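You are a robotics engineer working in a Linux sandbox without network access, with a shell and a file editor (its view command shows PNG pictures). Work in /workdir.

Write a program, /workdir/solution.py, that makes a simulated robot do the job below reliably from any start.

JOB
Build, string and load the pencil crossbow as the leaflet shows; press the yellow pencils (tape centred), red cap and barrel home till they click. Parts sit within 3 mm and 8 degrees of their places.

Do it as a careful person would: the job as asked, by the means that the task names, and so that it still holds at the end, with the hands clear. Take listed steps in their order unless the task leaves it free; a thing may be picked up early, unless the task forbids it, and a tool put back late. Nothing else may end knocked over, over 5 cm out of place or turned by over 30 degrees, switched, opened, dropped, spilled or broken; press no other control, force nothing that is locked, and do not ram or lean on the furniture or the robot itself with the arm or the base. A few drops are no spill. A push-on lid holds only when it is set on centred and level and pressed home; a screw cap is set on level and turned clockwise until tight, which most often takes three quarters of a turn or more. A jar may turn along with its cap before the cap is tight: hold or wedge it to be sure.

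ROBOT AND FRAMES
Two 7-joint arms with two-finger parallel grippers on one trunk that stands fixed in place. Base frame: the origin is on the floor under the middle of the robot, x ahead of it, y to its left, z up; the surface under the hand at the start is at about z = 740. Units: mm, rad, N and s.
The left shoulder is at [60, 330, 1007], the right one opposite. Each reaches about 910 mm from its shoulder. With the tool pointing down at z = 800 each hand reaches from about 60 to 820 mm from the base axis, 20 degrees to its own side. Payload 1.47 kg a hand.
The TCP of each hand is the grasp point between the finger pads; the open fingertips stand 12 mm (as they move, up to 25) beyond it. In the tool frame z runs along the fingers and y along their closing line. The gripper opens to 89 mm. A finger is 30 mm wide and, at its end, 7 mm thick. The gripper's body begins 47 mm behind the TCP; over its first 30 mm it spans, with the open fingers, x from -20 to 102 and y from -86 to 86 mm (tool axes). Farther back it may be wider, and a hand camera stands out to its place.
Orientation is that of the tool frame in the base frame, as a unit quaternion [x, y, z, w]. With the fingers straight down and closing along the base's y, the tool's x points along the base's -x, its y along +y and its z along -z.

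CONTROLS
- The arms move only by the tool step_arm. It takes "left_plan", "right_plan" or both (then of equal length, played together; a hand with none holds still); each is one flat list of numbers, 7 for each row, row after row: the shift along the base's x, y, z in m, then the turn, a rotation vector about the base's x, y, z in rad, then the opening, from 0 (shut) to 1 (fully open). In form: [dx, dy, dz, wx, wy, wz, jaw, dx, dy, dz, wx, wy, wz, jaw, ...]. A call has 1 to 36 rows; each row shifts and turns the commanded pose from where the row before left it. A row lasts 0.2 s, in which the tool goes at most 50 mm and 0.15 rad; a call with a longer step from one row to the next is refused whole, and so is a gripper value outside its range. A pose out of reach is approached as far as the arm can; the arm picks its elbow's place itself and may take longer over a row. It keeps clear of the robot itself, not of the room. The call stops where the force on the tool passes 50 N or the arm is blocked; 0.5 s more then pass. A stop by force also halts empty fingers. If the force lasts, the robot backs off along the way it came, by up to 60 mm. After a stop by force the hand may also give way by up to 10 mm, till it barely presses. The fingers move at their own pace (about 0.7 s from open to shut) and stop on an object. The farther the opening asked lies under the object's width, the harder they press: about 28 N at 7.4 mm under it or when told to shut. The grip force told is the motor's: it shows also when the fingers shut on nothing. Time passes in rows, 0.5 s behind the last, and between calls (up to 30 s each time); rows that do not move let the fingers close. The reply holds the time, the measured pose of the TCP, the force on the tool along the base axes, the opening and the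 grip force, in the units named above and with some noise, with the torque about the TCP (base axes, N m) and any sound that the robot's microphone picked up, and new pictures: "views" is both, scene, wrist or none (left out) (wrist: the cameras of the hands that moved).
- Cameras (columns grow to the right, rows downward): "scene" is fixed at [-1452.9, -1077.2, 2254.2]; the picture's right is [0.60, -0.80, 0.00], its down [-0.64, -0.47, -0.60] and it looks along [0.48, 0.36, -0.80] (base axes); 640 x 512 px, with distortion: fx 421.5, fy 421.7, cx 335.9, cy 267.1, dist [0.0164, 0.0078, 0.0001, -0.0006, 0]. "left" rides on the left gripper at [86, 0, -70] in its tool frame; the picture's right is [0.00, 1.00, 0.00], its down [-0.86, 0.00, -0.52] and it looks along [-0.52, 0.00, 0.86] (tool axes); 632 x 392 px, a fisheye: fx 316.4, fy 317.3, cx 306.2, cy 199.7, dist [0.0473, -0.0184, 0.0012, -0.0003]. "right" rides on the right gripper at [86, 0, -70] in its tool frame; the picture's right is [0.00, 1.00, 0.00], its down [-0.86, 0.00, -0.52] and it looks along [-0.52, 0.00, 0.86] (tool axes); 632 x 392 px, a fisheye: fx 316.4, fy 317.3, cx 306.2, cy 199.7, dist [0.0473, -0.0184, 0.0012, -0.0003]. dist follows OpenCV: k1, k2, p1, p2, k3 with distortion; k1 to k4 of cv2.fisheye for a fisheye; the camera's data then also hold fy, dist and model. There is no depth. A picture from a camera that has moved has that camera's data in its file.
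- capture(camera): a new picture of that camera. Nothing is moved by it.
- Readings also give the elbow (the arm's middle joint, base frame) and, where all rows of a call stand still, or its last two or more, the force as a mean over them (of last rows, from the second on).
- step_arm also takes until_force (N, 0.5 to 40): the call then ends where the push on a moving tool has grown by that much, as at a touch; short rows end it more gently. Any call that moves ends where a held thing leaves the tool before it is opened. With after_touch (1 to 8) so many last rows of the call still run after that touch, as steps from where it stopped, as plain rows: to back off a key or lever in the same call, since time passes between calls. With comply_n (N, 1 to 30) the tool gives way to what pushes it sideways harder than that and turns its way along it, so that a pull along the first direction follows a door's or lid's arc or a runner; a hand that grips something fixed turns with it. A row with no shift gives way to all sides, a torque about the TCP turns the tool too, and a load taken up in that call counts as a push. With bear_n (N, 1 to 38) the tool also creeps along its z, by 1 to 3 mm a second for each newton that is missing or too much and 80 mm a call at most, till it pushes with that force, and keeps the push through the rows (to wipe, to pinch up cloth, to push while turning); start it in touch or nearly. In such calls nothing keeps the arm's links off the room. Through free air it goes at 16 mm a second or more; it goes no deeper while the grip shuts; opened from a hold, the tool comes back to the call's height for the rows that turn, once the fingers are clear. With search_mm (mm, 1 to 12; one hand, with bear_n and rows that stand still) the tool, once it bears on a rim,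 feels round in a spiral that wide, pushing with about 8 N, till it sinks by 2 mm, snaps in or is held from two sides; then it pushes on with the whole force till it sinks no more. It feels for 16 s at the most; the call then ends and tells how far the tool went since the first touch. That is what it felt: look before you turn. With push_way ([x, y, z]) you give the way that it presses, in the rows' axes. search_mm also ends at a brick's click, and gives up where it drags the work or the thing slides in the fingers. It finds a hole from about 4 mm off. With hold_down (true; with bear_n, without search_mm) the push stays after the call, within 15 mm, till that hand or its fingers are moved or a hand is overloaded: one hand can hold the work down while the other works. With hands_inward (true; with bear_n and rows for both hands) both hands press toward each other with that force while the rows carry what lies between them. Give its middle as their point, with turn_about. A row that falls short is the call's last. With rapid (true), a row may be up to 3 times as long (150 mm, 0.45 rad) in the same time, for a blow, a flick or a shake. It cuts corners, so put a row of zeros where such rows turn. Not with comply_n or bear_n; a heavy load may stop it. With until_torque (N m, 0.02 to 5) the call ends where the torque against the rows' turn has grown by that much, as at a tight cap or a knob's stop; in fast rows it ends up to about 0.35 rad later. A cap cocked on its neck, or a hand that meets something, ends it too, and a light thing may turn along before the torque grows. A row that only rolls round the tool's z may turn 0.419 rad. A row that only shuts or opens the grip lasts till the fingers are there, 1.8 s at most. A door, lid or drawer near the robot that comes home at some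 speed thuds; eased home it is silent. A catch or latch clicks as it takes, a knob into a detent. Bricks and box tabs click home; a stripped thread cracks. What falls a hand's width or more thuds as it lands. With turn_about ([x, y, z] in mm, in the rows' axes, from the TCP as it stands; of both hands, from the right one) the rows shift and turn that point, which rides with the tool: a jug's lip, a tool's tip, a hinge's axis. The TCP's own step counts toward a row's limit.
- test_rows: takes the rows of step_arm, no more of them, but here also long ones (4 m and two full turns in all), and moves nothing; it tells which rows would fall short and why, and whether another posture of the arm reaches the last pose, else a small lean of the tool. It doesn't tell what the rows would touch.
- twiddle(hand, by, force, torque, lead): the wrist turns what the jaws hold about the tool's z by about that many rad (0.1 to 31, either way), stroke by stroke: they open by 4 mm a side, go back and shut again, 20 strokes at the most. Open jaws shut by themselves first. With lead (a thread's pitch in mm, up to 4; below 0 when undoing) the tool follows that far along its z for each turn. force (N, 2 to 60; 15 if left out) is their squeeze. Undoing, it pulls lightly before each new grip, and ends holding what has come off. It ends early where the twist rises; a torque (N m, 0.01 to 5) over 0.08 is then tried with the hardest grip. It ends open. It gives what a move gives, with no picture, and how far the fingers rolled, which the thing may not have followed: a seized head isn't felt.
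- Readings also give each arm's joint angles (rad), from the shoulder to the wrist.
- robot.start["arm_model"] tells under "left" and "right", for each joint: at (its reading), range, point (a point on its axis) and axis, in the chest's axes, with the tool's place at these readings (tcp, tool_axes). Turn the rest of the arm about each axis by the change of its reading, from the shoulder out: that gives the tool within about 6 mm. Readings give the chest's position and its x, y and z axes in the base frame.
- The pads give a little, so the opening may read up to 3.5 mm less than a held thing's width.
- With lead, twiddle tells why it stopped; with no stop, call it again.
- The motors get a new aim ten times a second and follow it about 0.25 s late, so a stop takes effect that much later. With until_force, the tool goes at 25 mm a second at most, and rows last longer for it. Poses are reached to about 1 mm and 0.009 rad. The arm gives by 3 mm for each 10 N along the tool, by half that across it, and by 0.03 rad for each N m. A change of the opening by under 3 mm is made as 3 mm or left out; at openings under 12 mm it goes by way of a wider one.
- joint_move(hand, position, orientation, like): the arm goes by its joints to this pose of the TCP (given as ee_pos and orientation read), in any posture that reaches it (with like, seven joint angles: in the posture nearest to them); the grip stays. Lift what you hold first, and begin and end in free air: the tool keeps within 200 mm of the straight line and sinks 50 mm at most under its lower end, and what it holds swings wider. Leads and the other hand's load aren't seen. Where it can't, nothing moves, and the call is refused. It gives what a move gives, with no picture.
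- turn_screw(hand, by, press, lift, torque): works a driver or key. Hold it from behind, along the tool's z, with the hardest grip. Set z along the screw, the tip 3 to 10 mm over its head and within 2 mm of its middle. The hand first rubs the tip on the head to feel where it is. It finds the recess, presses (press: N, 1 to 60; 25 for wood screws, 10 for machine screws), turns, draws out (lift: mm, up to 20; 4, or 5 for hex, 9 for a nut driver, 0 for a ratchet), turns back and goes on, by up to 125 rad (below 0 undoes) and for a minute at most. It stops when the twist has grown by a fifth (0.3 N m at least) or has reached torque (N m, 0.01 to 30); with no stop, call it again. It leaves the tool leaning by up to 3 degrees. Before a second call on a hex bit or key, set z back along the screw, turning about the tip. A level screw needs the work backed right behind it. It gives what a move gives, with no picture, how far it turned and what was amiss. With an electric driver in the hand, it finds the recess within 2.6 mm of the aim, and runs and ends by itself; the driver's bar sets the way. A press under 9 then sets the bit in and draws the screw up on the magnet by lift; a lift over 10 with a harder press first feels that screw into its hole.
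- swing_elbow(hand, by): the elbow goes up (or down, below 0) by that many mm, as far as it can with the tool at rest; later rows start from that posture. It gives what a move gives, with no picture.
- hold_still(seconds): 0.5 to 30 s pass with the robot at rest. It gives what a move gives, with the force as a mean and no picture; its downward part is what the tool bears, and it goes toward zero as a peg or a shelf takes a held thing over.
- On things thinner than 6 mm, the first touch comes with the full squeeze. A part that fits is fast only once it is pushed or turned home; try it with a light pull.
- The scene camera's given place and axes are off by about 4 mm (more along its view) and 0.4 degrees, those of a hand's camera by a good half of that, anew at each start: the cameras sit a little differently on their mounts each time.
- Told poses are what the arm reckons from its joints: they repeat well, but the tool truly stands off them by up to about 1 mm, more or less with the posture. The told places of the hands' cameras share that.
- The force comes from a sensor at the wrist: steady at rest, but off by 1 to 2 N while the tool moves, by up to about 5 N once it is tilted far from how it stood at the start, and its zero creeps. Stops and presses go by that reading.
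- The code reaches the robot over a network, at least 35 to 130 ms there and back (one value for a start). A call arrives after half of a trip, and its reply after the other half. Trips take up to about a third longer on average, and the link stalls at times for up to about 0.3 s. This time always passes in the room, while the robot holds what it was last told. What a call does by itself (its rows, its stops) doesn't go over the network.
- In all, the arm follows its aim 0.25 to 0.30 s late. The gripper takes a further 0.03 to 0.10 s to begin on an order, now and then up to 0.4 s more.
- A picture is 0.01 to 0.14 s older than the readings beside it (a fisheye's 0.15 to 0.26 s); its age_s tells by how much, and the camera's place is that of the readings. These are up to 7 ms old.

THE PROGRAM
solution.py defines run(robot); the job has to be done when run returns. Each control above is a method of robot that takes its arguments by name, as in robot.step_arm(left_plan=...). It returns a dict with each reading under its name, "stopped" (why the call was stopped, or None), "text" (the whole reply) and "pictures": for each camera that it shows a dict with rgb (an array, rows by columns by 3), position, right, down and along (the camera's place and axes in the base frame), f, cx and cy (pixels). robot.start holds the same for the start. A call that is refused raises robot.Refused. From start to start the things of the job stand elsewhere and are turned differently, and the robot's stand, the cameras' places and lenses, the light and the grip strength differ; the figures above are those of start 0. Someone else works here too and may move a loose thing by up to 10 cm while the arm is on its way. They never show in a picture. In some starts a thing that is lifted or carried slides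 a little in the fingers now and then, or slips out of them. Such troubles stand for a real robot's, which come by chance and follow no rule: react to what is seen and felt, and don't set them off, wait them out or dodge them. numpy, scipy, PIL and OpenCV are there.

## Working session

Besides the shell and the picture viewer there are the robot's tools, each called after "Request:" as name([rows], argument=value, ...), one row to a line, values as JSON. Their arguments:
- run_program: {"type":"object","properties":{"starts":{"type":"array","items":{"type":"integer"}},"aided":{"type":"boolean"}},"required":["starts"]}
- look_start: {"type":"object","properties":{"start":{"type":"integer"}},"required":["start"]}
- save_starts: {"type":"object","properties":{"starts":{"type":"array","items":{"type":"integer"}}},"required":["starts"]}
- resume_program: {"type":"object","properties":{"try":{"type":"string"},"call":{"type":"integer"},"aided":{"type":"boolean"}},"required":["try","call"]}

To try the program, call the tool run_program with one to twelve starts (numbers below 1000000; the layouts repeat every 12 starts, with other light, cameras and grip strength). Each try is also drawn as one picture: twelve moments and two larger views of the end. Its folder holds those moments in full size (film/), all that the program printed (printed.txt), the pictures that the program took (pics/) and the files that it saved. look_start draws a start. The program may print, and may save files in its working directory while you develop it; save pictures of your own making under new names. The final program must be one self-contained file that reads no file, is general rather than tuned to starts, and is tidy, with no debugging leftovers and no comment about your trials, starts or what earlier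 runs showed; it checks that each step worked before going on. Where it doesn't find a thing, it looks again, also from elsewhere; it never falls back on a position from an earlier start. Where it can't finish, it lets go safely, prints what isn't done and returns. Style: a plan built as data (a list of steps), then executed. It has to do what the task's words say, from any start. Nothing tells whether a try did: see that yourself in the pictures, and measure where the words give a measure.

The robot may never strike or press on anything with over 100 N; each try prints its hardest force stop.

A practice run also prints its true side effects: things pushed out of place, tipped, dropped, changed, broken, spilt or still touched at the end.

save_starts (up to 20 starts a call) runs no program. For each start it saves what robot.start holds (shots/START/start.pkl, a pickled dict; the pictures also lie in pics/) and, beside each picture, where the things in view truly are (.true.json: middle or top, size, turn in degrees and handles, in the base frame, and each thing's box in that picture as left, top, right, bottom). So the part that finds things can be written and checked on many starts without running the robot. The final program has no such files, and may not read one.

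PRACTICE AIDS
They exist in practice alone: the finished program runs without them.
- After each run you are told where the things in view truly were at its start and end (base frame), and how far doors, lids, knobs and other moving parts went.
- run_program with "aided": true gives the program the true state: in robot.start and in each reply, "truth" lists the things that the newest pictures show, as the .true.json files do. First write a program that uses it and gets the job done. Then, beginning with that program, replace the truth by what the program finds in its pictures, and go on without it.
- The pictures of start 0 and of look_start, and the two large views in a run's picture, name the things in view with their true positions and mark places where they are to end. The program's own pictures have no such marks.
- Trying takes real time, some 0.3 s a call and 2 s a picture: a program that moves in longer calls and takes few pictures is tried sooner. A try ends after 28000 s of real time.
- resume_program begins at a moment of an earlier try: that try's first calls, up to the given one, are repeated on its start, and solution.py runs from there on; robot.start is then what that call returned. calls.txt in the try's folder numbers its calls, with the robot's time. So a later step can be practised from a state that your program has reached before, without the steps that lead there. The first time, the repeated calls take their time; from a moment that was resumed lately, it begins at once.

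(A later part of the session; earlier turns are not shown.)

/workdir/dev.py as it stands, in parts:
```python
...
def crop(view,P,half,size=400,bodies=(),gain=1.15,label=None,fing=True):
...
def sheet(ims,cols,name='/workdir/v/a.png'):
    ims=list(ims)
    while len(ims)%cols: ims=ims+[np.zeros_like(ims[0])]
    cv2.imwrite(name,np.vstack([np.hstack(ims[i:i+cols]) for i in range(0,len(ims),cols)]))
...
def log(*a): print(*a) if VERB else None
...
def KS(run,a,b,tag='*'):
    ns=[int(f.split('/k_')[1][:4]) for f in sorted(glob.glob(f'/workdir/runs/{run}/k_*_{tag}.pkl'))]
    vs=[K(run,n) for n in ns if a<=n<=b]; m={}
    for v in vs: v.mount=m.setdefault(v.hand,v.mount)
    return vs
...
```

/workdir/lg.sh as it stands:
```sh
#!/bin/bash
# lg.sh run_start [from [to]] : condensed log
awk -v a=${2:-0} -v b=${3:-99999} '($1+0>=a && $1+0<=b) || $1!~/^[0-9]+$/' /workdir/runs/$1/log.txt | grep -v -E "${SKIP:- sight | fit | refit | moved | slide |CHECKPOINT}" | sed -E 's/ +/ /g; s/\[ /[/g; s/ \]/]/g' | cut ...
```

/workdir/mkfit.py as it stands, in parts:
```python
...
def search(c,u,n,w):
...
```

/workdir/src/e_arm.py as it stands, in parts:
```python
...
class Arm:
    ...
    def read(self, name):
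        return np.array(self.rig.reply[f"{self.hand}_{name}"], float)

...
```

```bash
cd /workdir; cp -r src bak/src_m; SKIP="head pan" ./lg.sh 034_start191 660 860 | grep -v "sight\|refit\|moved\|fit tip" | sed 's/  */ /g' | cut -c1-210 | head -70; echo; SKIP="head pan" ./lg.sh 034_start180 1080 1200 | grep -v "sight\|refit\|moved\|fit tip\|slide" | sed 's/  */ /g' | cut -c1-210 | head -50
```

```text
 664 studied tip [395.38 -107. 764.39] tilt 4.2 yaw -138.3 0.79 
 673 studied tip [380.95 -162.76 762.97] tilt 0.0 yaw 111.4 0.72 
 673 choose tip 12688 4248 1 1 left cost 0.10 w 6.2 open 17.2 drop 0.0 tip [-5.45 0. 13.99] lean 4>4 yaw -104>-104 seatcost 0.0
 673 choose tip 12688 4412 1 1 left cost 0.01 w 6.2 open 17.2 drop 0.0 tip [-5.45 -0. 13.99] lean 0>0 yaw 76>76 seatcost 0.0
 682 last look [-0.25 0.01 0. -0.02 -0.02 -0.04] 0.78 0.72
 689 picked [-0.02 0.2 0.38 0.39 -0.13 -0.37] opening 5.7 width 6.2 force [-0.3 0. -0.5]
 701 stood (array([11.47, 5.45, 14.6]), 0, 155, np.float64(0.82), '')
 702 # left hand would fall short: row 11 (row 11: the arm is stretched; short by 24.0 mm and 0.0 rad; no clear posture reaches the last pose from here; it does with the tool turned by [-0.2
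 704 # left hand would fall short: row 11 (row 11: the arm is stretched; short by 28.0 mm and 0.0 rad; no clear posture reaches the last pose from here; it does with the tool turned by [-0.2
 704 FAILURE the string can't be led that way straighten>comb>carry_slowly
 704 STEP straighten right tip 1 883.9
 715 stood (array([-17.45, 3.36, 15.22]), 0, 122, np.float64(0.84), '')
 716 # left hand would fall short: row 11 (row 11: the arm is stretched; short by 12.0 mm and 0.0 rad; no clear posture reaches the last pose from here; it does with the tool turned by [-0.2
 718 # left hand would fall short: row 11 (row 11: the arm is stretched; short by 12.0 mm and 0.0 rad; no clear posture reaches the last pose from here; it does with the tool turned by [-0.2
 735 studied tip [351.35 -164.44 763.53] tilt 0.3 yaw 112.6 0.67 
 744 studied tip [376.26 -204.32 762.91] tilt 0.3 yaw 122.4 0.73 
 744 choose tip 12688 4424 1 1 left cost 0.01 w 6.2 open 17.2 drop 0.0 tip [-5.45 0. 13.99] lean 0>0 yaw 123>123 seatcost 0.0
 744 choose tip 12688 4410 1 1 left cost 0.01 w 6.2 open 17.2 drop 0.0 tip [-5.45 0. 13.99] lean 0>0 yaw 123>123 seatcost 0.0
 753 last look [0.13 0.19 0. 0.03 -0.01 -0.05] 0.78 0.73
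 760 picked [-0.11 -0.1 -0.06 0.47 -0.05 -0.05] opening 5.7 width 6.2 force [-0.3 -0.2 0.1]
 772 stood (array([7.82, 11.88, 14.56]), 0, 122, np.float64(0.8), '')
 773 # left hand would fall short: row 9 (row 9: the arm is stretched; short by 24.0 mm and 0.0 rad; no clear posture reaches the last pose from here; it does with the tool turned by [-0.227
 775 # left hand would fall short: row 9 (row 9: the arm is stretched; short by 27.0 mm and 0.0 rad; no clear posture reaches the last pose from here; it does with the tool turned by [-0.227
 775 FAILURE the string can't be led that way straighten>comb>carry_slowly
 775 STEP straighten right tip 2 1005.5
 786 stood (array([8.37, 16.74, 14.93]), 0, 56, np.float64(0.84), '')
 794 lowered [0.03 -0.19 -0.12 -0.1 -0.06 -0.] touch
 810 studied tip [402.4 -191.2 763.07] tilt 0.0 yaw 56.0 0.73 
 819 studied tip [336.87 -267.08 762.99] tilt 0.0 yaw 114.9 0.76 
 819 CHECKPOINT 13 cpu 191 rss 290 06:34
 819 STEP lay barrel 0 1074.5
 831 fit barrel [485.7 292.08 765.18] tilt 0 [0.91 0.71 2.28] True
 831 studied barrel [485.7 292.08 765.18] tilt 0.4 yaw 14.2 0.91 
 831 choose barrel 1440 1220 160 71 left cost 1.85 w 8 open 19 drop 6.0 tip [0. 0. -3.5] lean 0>0 yaw -166>90 seatcost 0.0
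 835 last look [-0.84 0.16 0.01 -0. 0.03 -0.01] 0.84 0.91
 842 picked [-0.21 0.58 0.02 0.16 0.38 0.08] opening 8.3 width 8 force [-0.3 -0.3 -0.2]
 848 in hand [-0.41 -0.08 0.01 -0. 0.02 0.01] 0.56 slid [-0.24 -0.07 0.75 -0. 0.65 0.01] 0.63 
 855 lowered [-0.45 1.01 0.5 0.16 0.01 0.15] touch

1092 studied tip [269.19 221.86 780.11] tilt 0.0 yaw 168.6 0.81 
1092 choose tip 168 336 2 1 right cost 0.72 w 6.2 open 17.2 drop 0.0 tip [-5.45 0. 13.99] lean 0>0 yaw -110>-23 seatcost 0.0
1101 last look [-0.26 0.14 0. 0.01 0.02 0.03] 0.75 0.81
1108 picked [0.03 0.05 -0.66 0.32 -0.06 0.02] opening 5.5 width 6.2 force [-0.2 0.2 0.]
1111 # right hand would fall short: row 5, 6, 7, 8 (row 5: the arm would meet the other arm; short by 5.0 mm and 0.035 rad; another posture of the arm reaches the last pose)
1113 # right hand would fall short: row 2, 3, 4, 5 (row 2: the arm would meet the other arm; short by 4.0 mm and 0.035 rad; another posture of the arm reaches the last pose)
1113 FAILURE the string can't be led that way second_tip>set_waiting>lead>carry_slowly
1113 STEP second_tip left tip 1 1436.3
1115 # right hand would fall short: row 2, 3, 4, 5 (row 2: the arm would meet the other arm; short by 4.0 mm and 0.035 rad; another posture of the arm reaches the last pose)
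1117 # right hand would fall short: row 2, 3, 4, 5 (row 2: the arm would meet the other arm; short by 4.0 mm and 0.035 rad; another posture of the arm reaches the last pose)
1134 studied tip [272.64 214.54 779.8] tilt 0.0 yaw -109.0 0.72 
1134 choose tip 168 336 1 1 right cost 0.03 w 6.2 open 17.2 drop 0.0 tip [-5.45 -0. 13.99] lean 0>0 yaw -110>-106 seatcost 0.0
1143 last look [0.56 0.22 0. 0.02 -0.02 0.] 0.75 0.72
1150 picked [-0.78 0.15 0.63 -0.12 -0.22 0.15] opening 5.5 width 6.2 force [-0.1 0.2 0.2]
1160 lowered [-0.12 0.58 -0.21 -0.32 -0.04 0.05] touch
1176 studied tip [276.29 268.61 780.08] tilt 0.0 yaw -109.2 0.78 
1176 choose tip 4188 795 13 2 right cost 1.32 w 23 open 34 drop 0.0 tip [0. 0. -4.] lean 0>0 yaw -109>175 seatcost 0.0
1185 last look [0.48 0.08 0. -0.03 -0.09 -0.01] 0.74 0.78
1191 picked [0.13 -0.14 -0.03 -0.19 -0.13 0.07] opening 23.0 width 23 force [0.1 0.3 0.4]
1195 hold 4.7 [52. -68. 33.48] [244.33 80.74 794.77 0.13 -0.51 0. -0.]
```

```bash
cd /workdir; SKIP="head pan" ./lg.sh 034_start180 355 430 | grep -v "sight\|refit\|moved" | sed 's/  */ /g' | cut -c1-210 | head -40; echo; grep -E "verify.*band|calibrated" runs/034_start183/log.txt | sed 's/  */ /g'; awk '/STEP thread_on right band/{f=1} /STEP thread_on left/{f=0} f' runs/034_start183/log.txt | sed 's/  */ /g' | cut -c1-160 | tail -32
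```

```text
 357 in hand [-0.55 -0.06 -0.02 -0. -0.01 0.01] 0.32 slid [-0.91 0.09 7.7 0. 10.95 0.02] 0.33 
 364 lowered [-0.43 -0.46 -0.6 -0.25 0.05 -0.04] None
 373 verify first green pencil [-0.15 -2.46 0.23 -0. 0.03 -0.08] [0.48, 0.91] [1.55, 2.28] 
 373 FAILURE the first green pencil is not in its place lay>verify
 373 STEP lay first green pencil 1 431.6
 379 fit green [335.08 194.16 803.97] tilt 0 [0.84 0.67 2.15] True
 379 studied green [335.08 194.16 803.97] tilt 0.0 yaw -95.0 0.84 
 379 choose green 2400 2770 1 1 left cost 0.00 w 8 open 19 drop 0.0 tip [15. 0. -5.] lean 0>0 yaw -95>-95 seatcost 0.0
 384 last look [0.13 0.22 0. -0.02 -0.01 0.12] 0.8 0.84
 391 picked [-0.71 -0.02 -0.82 -0.15 0.16 0.22] opening 8.2 width 8 force [0.2 0.1 0.]
 397 in hand [0.28 -0.01 0.04 -0. -0.07 0.05] 0.63 slid [-1.51 0.01 1.12 -0.01 -0.59 0.06] 0.67 
 404 lowered [-0.13 -0.77 0.17 0.06 0.17 -0.23] touch
 413 verify first green pencil [0.1 -0.69 0.24 0. -0.03 -0.25] [0.89, 0.89] [2.16, 2.15] 
 413 CHECKPOINT 6 cpu 59 rss 290 06:17
 413 STEP lay second green pencil 0 474.9
 420 fit green [384.53 456.95 763.88] tilt 0 [0.86 0.7 2.07] True
 420 studied green [384.53 456.95 763.88] tilt 0.1 yaw 1.6 0.86 
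 420 choose green 2400 1400 363 145 left cost 2.30 w 8 open 19 drop 8.0 tip [15. 0. -3.5] lean 0>0 yaw -178>85 seatcost 0.0
 426 last look [-1.03 0.11 -0. 0.01 0.05 0.03] 0.7 0.86

 78 calibrated 0.23 [array([-9.82, -3.41, 7.68, -0.02, 0. , 0.02, 0. , -3.07, 5.18, 0.06, 2.11, 0.3 ]), array([ 3.6 , 7.93, 0.76, 0.01, 0.01, -0.02, -0.01, -2.24, -2.07, -0.06, -2.11, 0.54])]
 155 calibrated 0.81 [array([-1.14, -0.73, 0.11, -0.01, -0. , 0. , -0.01, 0.49, -1.69, -0.05, 0.04, 0.42]), array([ 2.46, 2.6 , -1.34, 0. , 0.01, -0. , -0.01, -0.14, -1.57, 0.05, -0.04, 0.67])]
 581 verify right band [ 1.2 -0.2 0.31 0.04 -1.09 0.14] [0.78, 0.78] [1.51, 1.51] 
 670 verify left band [ 1.46 -0.19 -0.25 -0.1 0.79 1.26] [0.63, 0.81] [1.39, 1.6] 
1000 verify right band [ 1.13 -0.34 0.3 -0.14 -0.93 0.44] [0.8, 0.8] [1.56, 1.56] 
1132 verify left band [ 1.42 -0.2 -0.29 -0.15 1.07 1. ] [0.65, 0.79] [1.36, 1.52] 
 533 refit jig 0.83 258 0
 533 moved jig [-0.12 0.26 -0. 0. 0. -0.01]
 533 in hand [-0.75 0. -0.01 0. 0.04 0. ] 0.67 slid [-0.2 0.01 0.65 0. 1.15 0.01] 0.64 
 533 guides -0.25 [0.13 0.07] [0.82, 0.76]
 538 touch [ 0.87 -0.4 -0.56 0.2 -0.1 -0.02] True
 546 slide [-43.74 0.11 -0.22 0.3 -0.23 -0.02] F [0. 0. 0.] M [0. 0.05 0.02]
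 547 slide [-43.19 -0.15 -0.12 0.3 -0.23 -0.02] F [-0.03 -0.1 0. ] M [0. 0.04 0.01]
 548 slide [-42.16 0.18 0.08 0.3 -0.23 -0.02] F [-0.25 -0.14 0.1 ] M [0.02 0.02 0.01]
 549 slide [-41.12 0.19 -0.32 0.3 -0.23 -0.02] F [-0.19 0.05 -0.3 ] M [-0.02 0.03 0.01]
 550 slide [-40.02 0.36 0.08 0.19 -0.22 -0.02] F [-0.45 -0.49 -0.1 ] M [-0. 0.02 -0. ]
 551 slide [-39.56 -0.05 0.16 0.32 -0.12 -0.02] F [-0.23 0.27 -0.4 ] M [-0.01 0.05 0.01]
 552 slide [-37.87 -0.11 -0.62 0.3 -0.23 -0.02] F [-0.32 0.71 -0.1 ] M [-0.01 0.03 0.02]
 553 slide [-36.81 -0.04 -0.12 0.19 -0.22 -0.02] F [ 0.03 -0.63 0.1 ] M [-0.01 0. 0.01]
 554 slide [-36.16 -0.28 -0.12 0.3 -0.23 -0.02] F [-0.4 0.43 -0. ] M [-0.01 0. 0.02]
 555 slide [-34.36 -0.17 -0.72 0.3 -0.23 -0.02] F [ 0.19 -0.05 0.4 ] M [-0.02 0.05 0.01]
 556 slide [-32.43 0.01 -0.42 0.3 -0.23 -0.02] F [-0.11 -0.38 0. ] M [-0.03 0.04 -0. ]
 557 slide [-29.81 0.09 -0.32 0.3 -0.23 -0.02] F [ 0.05 0.19 -0. ] M [-0.04 0.06 0.01]
 558 slide [-26.8 0.07 -0.12 0.3 -0.23 -0.02] F [ 0.12 0.07 -0. ] M [0. 0.01 0.02]
 559 slide [-23.51 -0.04 0.08 0.3 -0.23 -0.02] F [ 0.19 -0.05 -0. ] M [-0. 0.06 0.01]
 560 slide [-19.26 -0.11 -0.12 0.3 -0.23 -0.02] F [ 0.07 -0.12 0.2 ] M [0.02 0.03 0.01]
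 561 slide [-15.48 0.16 -0.44 0.32 -0.12 -0.02] F [-0.7 0.1 -0.3] M [-0.04 0.01 0.01]
 562 slide [-11.95 0.15 -0.44 0.2 -0.1 -0.02] F [-1.4 -0.54 -0.2 ] M [-0.03 0.07 -0. ]
 563 slide [-7.52 -0.12 -0.12 0.3 -0.23 -0.02] F [-0.66 -0.12 -0.3 ] M [-0. 0.03 0.01]
 564 slide [-4.23 -0.13 -0.14 0.32 -0.12 -0.02] F [-1.18 0.23 -0.3 ] M [-0.01 0.08 0.01]
 565 slide [-1.03 -0.21 -0.34 0.32 -0.12 -0.02] F [-1.26 -0.06 -0.5 ] M [0.06 0.02 0.01]
 566 slide [ 0.53 0.14 0.06 0.2 -0.1 -0.02] F [-0.51 -1.42 -0.3 ] M [ 0.02 0.07 -0.01]
 567 refit jig 0.77 329 0
 567 moved jig [-0.09 0.26 -0. 0. 0. 0.03]
 581 refit jig 0.81 649 0
 581 moved jig [ 0.03 -0.25 -0. 0. 0. -0.02]
 581 verify right band [ 1.2 -0.2 0.31 0.04 -1.09 0.14] [0.78, 0.78] [1.51, 1.51] 
 581 CHECKPOINT 10 cpu 100 rss 281 06:22
```

```bash
cd /workdir; for r in runs/034_*; do echo -n "$r "; awk '/STEP confirm (right|left) band|STEP confirm peg|STEP confirm right tip|STEP second_tip|STEP load|STEP press barrel/{f=1} /verify/{if(f){s=$0; sub(/.*verify /,"",s); sub(/\] .*/,"",s); gsub(/\[ */,"",s); n=split(s,a," "); printf "%s %s %s %s | ", substr(s,1,7), a[n-5], a[n-4], a[n-3]; f=0}}' $r/log.txt; echo; done; for r in runs/03[234]_*; do echo -n "$r "; awk '/STEP straighten/{f=1} f&&/choose tip/{c[++n]=$8" "$10" w"$12} f&&/picked/{print c[1] " ; " c[2]; exit}' $r/log.txt; done | sort -t_ -k2.6n | awk '{s=substr($1,15); print s%12, $0}' | sort -n
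```

```text
runs/034_start180 barrel  -0.13 0.07 0.26 | right b -0.25 -0.23 0.26 | left ti 0.07 -0.11 0.26 | left ba 0.09 -0.22 -0.02 | dart 0. 0.06 0.51 -1.07 | right t -0.03 -0.17 0.48 | peg 0.1 0.13 -0.77 -0.35 | 
runs/034_start181 barrel  -0.24 -1.17 0.21 | right b 0.48 0.17 0.07 | left ti -0.04 0.38 0.32 | left ba 0.33 0.09 -0.11 | dart 0. 0.4 0. -1.43 | right t -0.12 0.26 0.25 | peg 0.4 0.4 0.73 0.07 | 
runs/034_start182 barrel  -0.34 -0.51 0.11 | right b 0.85 -0.18 -0.09 | left ti -0.01 -0. 0.39 | left ba 0.4 -0.04 -0.21 | dart -0 -0.23 0.32 -1.51 | right t -0.02 -0.1 0.4 | peg 0.4 0.45 0.82 -0.11 | 
runs/034_start183 barrel  -0.14 -0.93 0.16 | right b 1.13 -0.34 0.3 | left ti -0. 0.03 0.2 | left ba 1.42 -0.2 -0.29 | dart -0 -0.35 0.25 -1.56 | right t -0.04 0.03 0.42 | peg 0.2 0.28 0.88 -0.34 | 
runs/034_start184 barrel  -0.12 0.7 0.23 | right b 0.61 -0.33 0.16 | left ti 0.1 -0.18 0.22 | left ba -0.67 0.24 -0.21 | dart 0. 0.63 0.94 -1.07 | right t 0.03 0.25 0.48 | peg 0.0 0.09 0.38 -0.42 | 
runs/034_start185 barrel  -0.08 0.41 0.07 | right b 0.91 -0.48 -0.12 | left ti 0.09 -0.16 0.1 | left ba -1.09 -0.34 -0.22 | dart -0 -0.25 0.6 -1.64 | right t -0.02 -0.23 0.56 | peg 0.4 0.49 -0.85 -0.42 | 
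runs/034_start186 barrel  -0.39 -0.16 0.03 | right b -0.97 -0.16 -0.17 | left ti 0.13 0.26 0.33 | left ba -0.41 -0.22 -0.04 | dart -0 -0.52 0.16 -1.09 | right t -0.11 0.12 0.25 | peg 0.4 0.4 -0.21 -0.08 | 
runs/034_start187 barrel  -0.2 0.13 0.17 | right b 0.29 0.09 -0.1 | left ti 0.1 0.21 0.06 | left ba -0.66 0.13 -0.28 | dart 0. 0.22 0.43 -1.1 | right t 0.07 0.22 0.36 | peg 0.3 0.35 -0.3 -0.3 | 
runs/034_start188 barrel  -0.22 0.14 -0.05 | right b -0.72 -0.06 0.28 | left ti -0.04 -0.1 0.1 | left ba 0.57 0.07 -0.3 | dart 0. 0.85 0.11 -1.61 | right t -0.07 0.35 0.23 | peg 0.4 0.43 -0.57 -0.86 | 
runs/034_start189 barrel  -0.47 -0.38 -0.45 | right b 0.17 -0.07 0.03 | left ti -0.04 0.38 0.01 | left ba 0.98 0.09 -0.4 | dart 0. 0.43 -0.45 -1.29 | right t 0.03 0.44 0.38 | peg -0. -0.64 0.34 -0.34 | 
runs/034_start190 barrel  -0.3 0.82 -0.07 | right b 0.54 -0.07 -0.14 | left ti -0.1 0.2 0.3 | left ba 0.31 0.09 -0.04 | dart -0 -0.37 0.06 -1.18 | right t -0.06 0.16 0.33 | peg 0.3 0.31 -0.18 -0.31 | 
runs/034_start191 barrel  -0.77 0.16 -0.18 | right b -0.15 0.2 0.17 | left ti 0.09 0.37 0.22 | left ba -1.39 -0.08 -0.2 | dart -0 -0.56 0.81 -1.03 | right t -0.09 -0. 0.23 | peg 0.4 0.48 0.35 -0.07 | 
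0 runs/032_start156 left 2.06 w23 ; left 0.02 w6.2
0 runs/033_start168 left 2.06 w23 ; left 0.02 w6.2
0 runs/034_start180 left 2.71 w23 ; left 0.02 w6.2
1 runs/032_start157 right 0.13 w6.2 ; right 0.04 w6.2
1 runs/033_start169 right 0.13 w6.2 ; right 0.04 w6.2
1 runs/034_start181 right 0.12 w6.2 ; right 0.04 w6.2
2 runs/032_start158 right 2.77 w23 ; right 2.09 w23
2 runs/033_start170 right 5.77 w23 ; right 2.09 w23
2 runs/034_start182 right 5.77 w23 ; right 2.09 w23
3 runs/032_start159 right 0.01 w6.2 ; right 2.04 w23
3 runs/033_start171 right 0.02 w6.2 ; right 2.04 w23
3 runs/034_start183 right 0.01 w6.2 ; right 2.06 w23
4 runs/032_start160 left 2.77 w23 ; right 1.89 w23
4 runs/033_start172 left 4.63 w13.4 ; right 1.88 w23
4 runs/034_start184 left 4.52 w13.4 ; right 1.89 w23
5 runs/032_start161 right 4.51 w23 ; right 3.56 w13.4
5 runs/033_start173 right 8.03 w23 ; right 3.58 w13.4
5 runs/034_start185 right 7.55 w23 ; right 3.58 w13.4
6 runs/032_start162 left 2.37 w23 ; right 0.02 w6.2
6 runs/033_start174 left 0.29 w6.2 ; right 0.02 w6.2
6 runs/034_start186 left 0.30 w6.2 ; right 0.02 w6.2
7 runs/032_start163 right 3.84 w23 ; right 3.32 w23
7 runs/033_start175 right 12.30 w23 ; right 3.74 w13.4
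7 runs/034_start187 right 2.81 w23 ; right 3.86 w13.4
8 runs/032_start164 right 1.75 w23 ; right 3.19 w23
8 runs/033_start176 right 1.74 w23 ; right 3.19 w23
8 runs/034_start188 right 1.74 w23 ; right 3.15 w23
9 runs/032_start165 right 0.12 w6.2 ; right 2.66 w23
9 runs/033_start177 right 0.12 w6.2 ; right 2.66 w23
9 runs/034_start189 right 0.12 w6.2 ; right 2.66 w23
10 runs/032_start166 right 0.01 w6.2 ; right 0.07 w6.2
10 runs/033_start178 right 0.01 w6.2 ; right 0.07 w6.2
10 runs/034_start190 right 0.01 w6.2 ; right 0.07 w6.2
11 runs/032_start167 left 0.11 w6.2 ; left 0.01 w6.2
11 runs/033_start179 left 0.11 w6.2 ; left 0.01 w6.2
11 runs/034_start191 left 0.10 w6.2 ; left 0.01 w6.2
```

```bash
cd /workdir; export OMP_NUM_THREADS=1; for r in 033_start175 034_start187 034_start185; do awk '/STEP straighten/{f=1} /STEP lay barrel/{f=0} f' runs/$r/log.txt | grep -E "choose|picked|studied|stood|last look" | sed 's/  */ /g' | cut -c1-200; echo; done; cat > q.py <<'EOF'
from dev import *
import re
ims=[]
for run,P in (('033_start175',[554,66,750]),('034_start187',[554,66,750]),('034_start185',[552,-74,752])):
    L=open(f'runs/{run}/log.txt').read(); a=int(re.search(r'(\d+) STEP straighten',L)[1])
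    ll=KS(run,a,a+80,'lastlook')[0]; n=int(ll.file.split('/k_')[1][:4])
    vs=KS(run,a,n,'study')[-3:]
    for v in vs[:2]: ims.append(crop(v,np.array(P,float),45,400,[],label=v.file[-22:-4]))
    ims.append(crop(ll,np.array(P,float),45,400,[b for b in ll.bodies if b.kind=='tip']))
    ims.append(crop(ll,np.array(P,float),45,400,[]))
sheet(ims,4)
EOF
python q.py
```

```text
 741 studied tip [547.03 50.29 748.33] tilt 135.4 yaw -126.8 0.66 
 750 studied tip [562.8 81.1 752.32] tilt 90.4 yaw -174.6 0.72 
 750 choose tip 12520 3119 1876 2 right cost 12.30 w 23 open 27.5 drop 0.0 tip [ 0. 0. -2.] lean 44>44 yaw -127>-127 seatcost 0.0
 750 choose tip 12520 4128 430 30 right cost 3.74 w 13.4 open 24.4 drop 0.0 tip [ 5.52 -3.97 0. ] lean 3>3 yaw -175>-175 seatcost 0.0
 759 last look [ 0.56 0.04 0.21 0.03 0.06 -0.03] 0.73 0.72
 766 picked [ 0.02 0.36 -0.64 -0.01 -0.03 0.34] opening 10.1 width 13.4 force [ 0.2 0.2 -0.2]
 778 stood (array([-0.79, -0.67, 13.93]), 0, 8, np.float64(0.74), '')
 798 studied tip [422.88 -92.12 763.04] tilt 0.0 yaw 7.7 0.68 
 807 studied tip [323.57 -92.45 760.53] tilt 89.9 yaw -173.1 0.81 

 692 studied tip [546.36 51.07 748.01] tilt 135.7 yaw -126.4 0.73 
 701 studied tip [562.11 81.69 752.24] tilt 90.2 yaw -174.9 0.67 
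 701 choose tip 12520 3070 134 34 right cost 2.81 w 23 open 30.0 drop 0.0 tip [7.07 0. 2.83] lean 1>1 yaw -126>-126 seatcost 0.0
 701 choose tip 12520 4137 522 14 right cost 3.86 w 13.4 open 24.4 drop 0.0 tip [ 2.55 -4.36 0. ] lean 4>4 yaw -175>-175 seatcost 0.0
 710 last look [ 0.65 -0.13 -0.64 0.04 0.03 0.01] 0.86 0.73
 717 picked [ 0.77 0.15 0.16 -0.03 -0.03 -0.01] opening 16.4 width 23 force [-1.2 0.7 0. ]
 729 stood (array([-0.33, -1.44, 15.73]), 0, -65, np.float64(0.79), '')
 749 studied tip [419.43 -92.35 763.07] tilt 0.0 yaw -65.3 0.74 
 763 studied tip [390.35 4.24 756.63] tilt 136.6 yaw -130.0 0.67 

 731 studied tip [551.97 -72.62 753.11] tilt 89.9 yaw -8.3 0.74 
 740 studied tip [624.77 -79.89 751.36] tilt 89.8 yaw -172.1 0.7 
 740 choose tip 12520 3709 1663 12 right cost 7.55 w 23 open 34.0 drop 0.0 tip [ 0. -5.5 10. ] lean 7>7 yaw 82>82 seatcost 0.0
 740 choose tip 12520 3355 187 15 right cost 3.58 w 13.4 open 24.4 drop 0.0 tip [5.52 3.97 0. ] lean 7>7 yaw -172>-172 seatcost 0.0
 744 last look [-0.22 0. 0. -0.05 -0. -0.01] 0.86 0.7
 751 picked [-0.54 -0.3 -0.18 -0.01 0.4 -0.36] opening 9.6 width 13.4 force [ 0.4 -0.5 0.3]
 763 stood (array([-2.65, 0.34, 15.58]), 0, -153, np.float64(0.84), '')
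 783 studied tip [ 572.21 -203.27 762.9 ] tilt 0.0 yaw -153.1 0.81 
 792 studied tip [ 667.38 -169.88 760.35] tilt 89.2 yaw -171.9 0.79 
```

View /workdir/v/a.png

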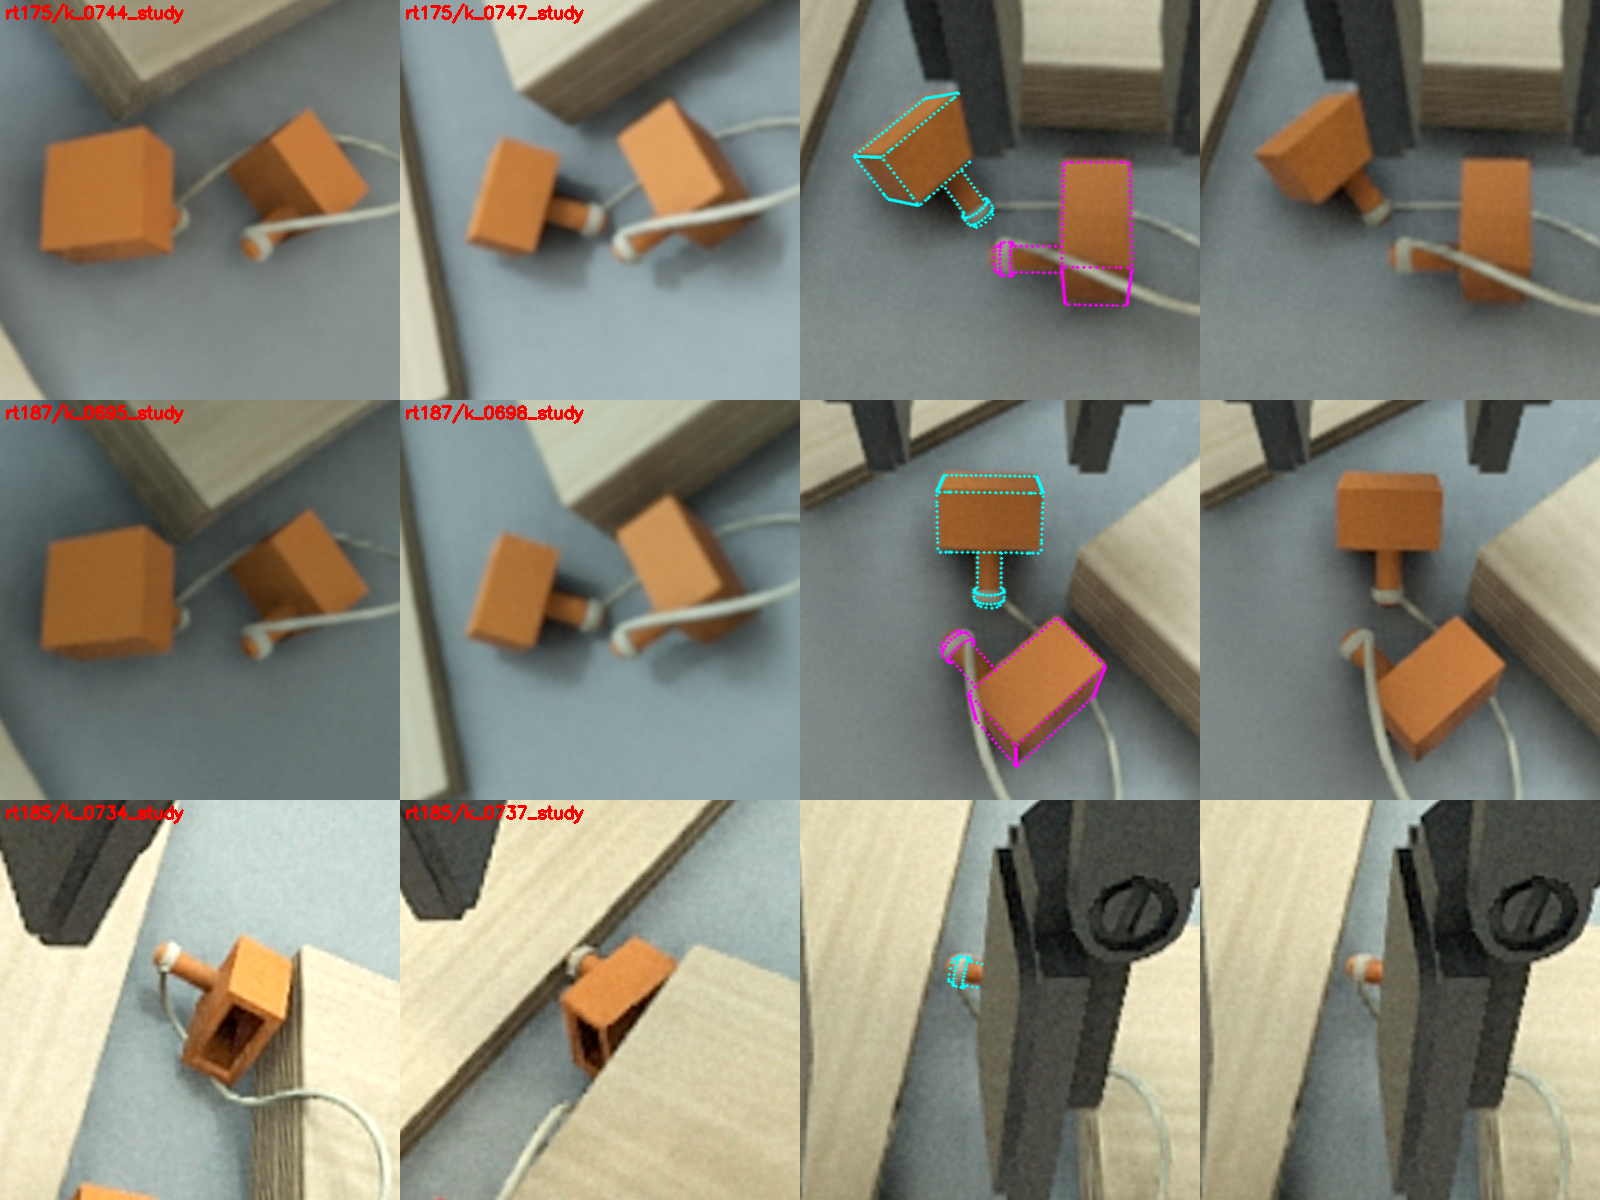

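```bash
cd /workdir && grep -n "def take_anyhow" -A45 src/g_grasp.py && cat ed.py
```

```text
446:def take_anyhow(cell, parts):
447-    """Takes whichever of the loose tips is the easier to hold over the tray as it lies, if possible clear of its string."""
448-    place, choices = apply(cell.furniture["tray"].T, [0, 0, BOARD + 25]), []
449-    for part, other in (parts, parts[::-1]):
450-        string = unit(apply(inverse(part.T) @ other.T, RING) - RING)
451-        # A finger across the mouth squashes the tip, and may drive the string through its wall.
452-        options = [grip._replace(cost=grip.cost + 1 + abs(grip.tool[:3, 1] @ string) + 3 * abs(grip.tool[0, 1]))
453-                   for grip in grips("tip", False)]
454-        options += pin_grips(part, other) * bool(upright(part))
455-        choices.append(choose(cell, part, [Seat([resting_on("tip", part.T, place)], HANDS, 0, 0)], options))
456-    choice = min(filter(None, choices), key=lambda c: c.cost, default=None)
457-    if choice is None:
458-        cell.misses += 1
459-        raise Failure("neither tip can be gripped as it lies")
460-    pick(cell, choice)
461-    return choice.arm
def sub(f,a,b,n=1):
    import glob
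    f=glob.glob(f'/workdir/src/{f}*.py')[0]; s=open(f).read()
    assert s.count(a)>=1,(f,a)
    assert n==0 or s.count(a)==n,(f,a,s.count(a))
    open(f,'w').write(s.replace(a,b))
def block(f,start,end,new):
    import glob
    f=glob.glob(f'/workdir/src/{f}*.py')[0]; s=open(f).read()
    i=s.index(start); j=s.index(end,i+1) if end else len(s)
    open(f,'w').write(s[:i]+new+s[j:])
```

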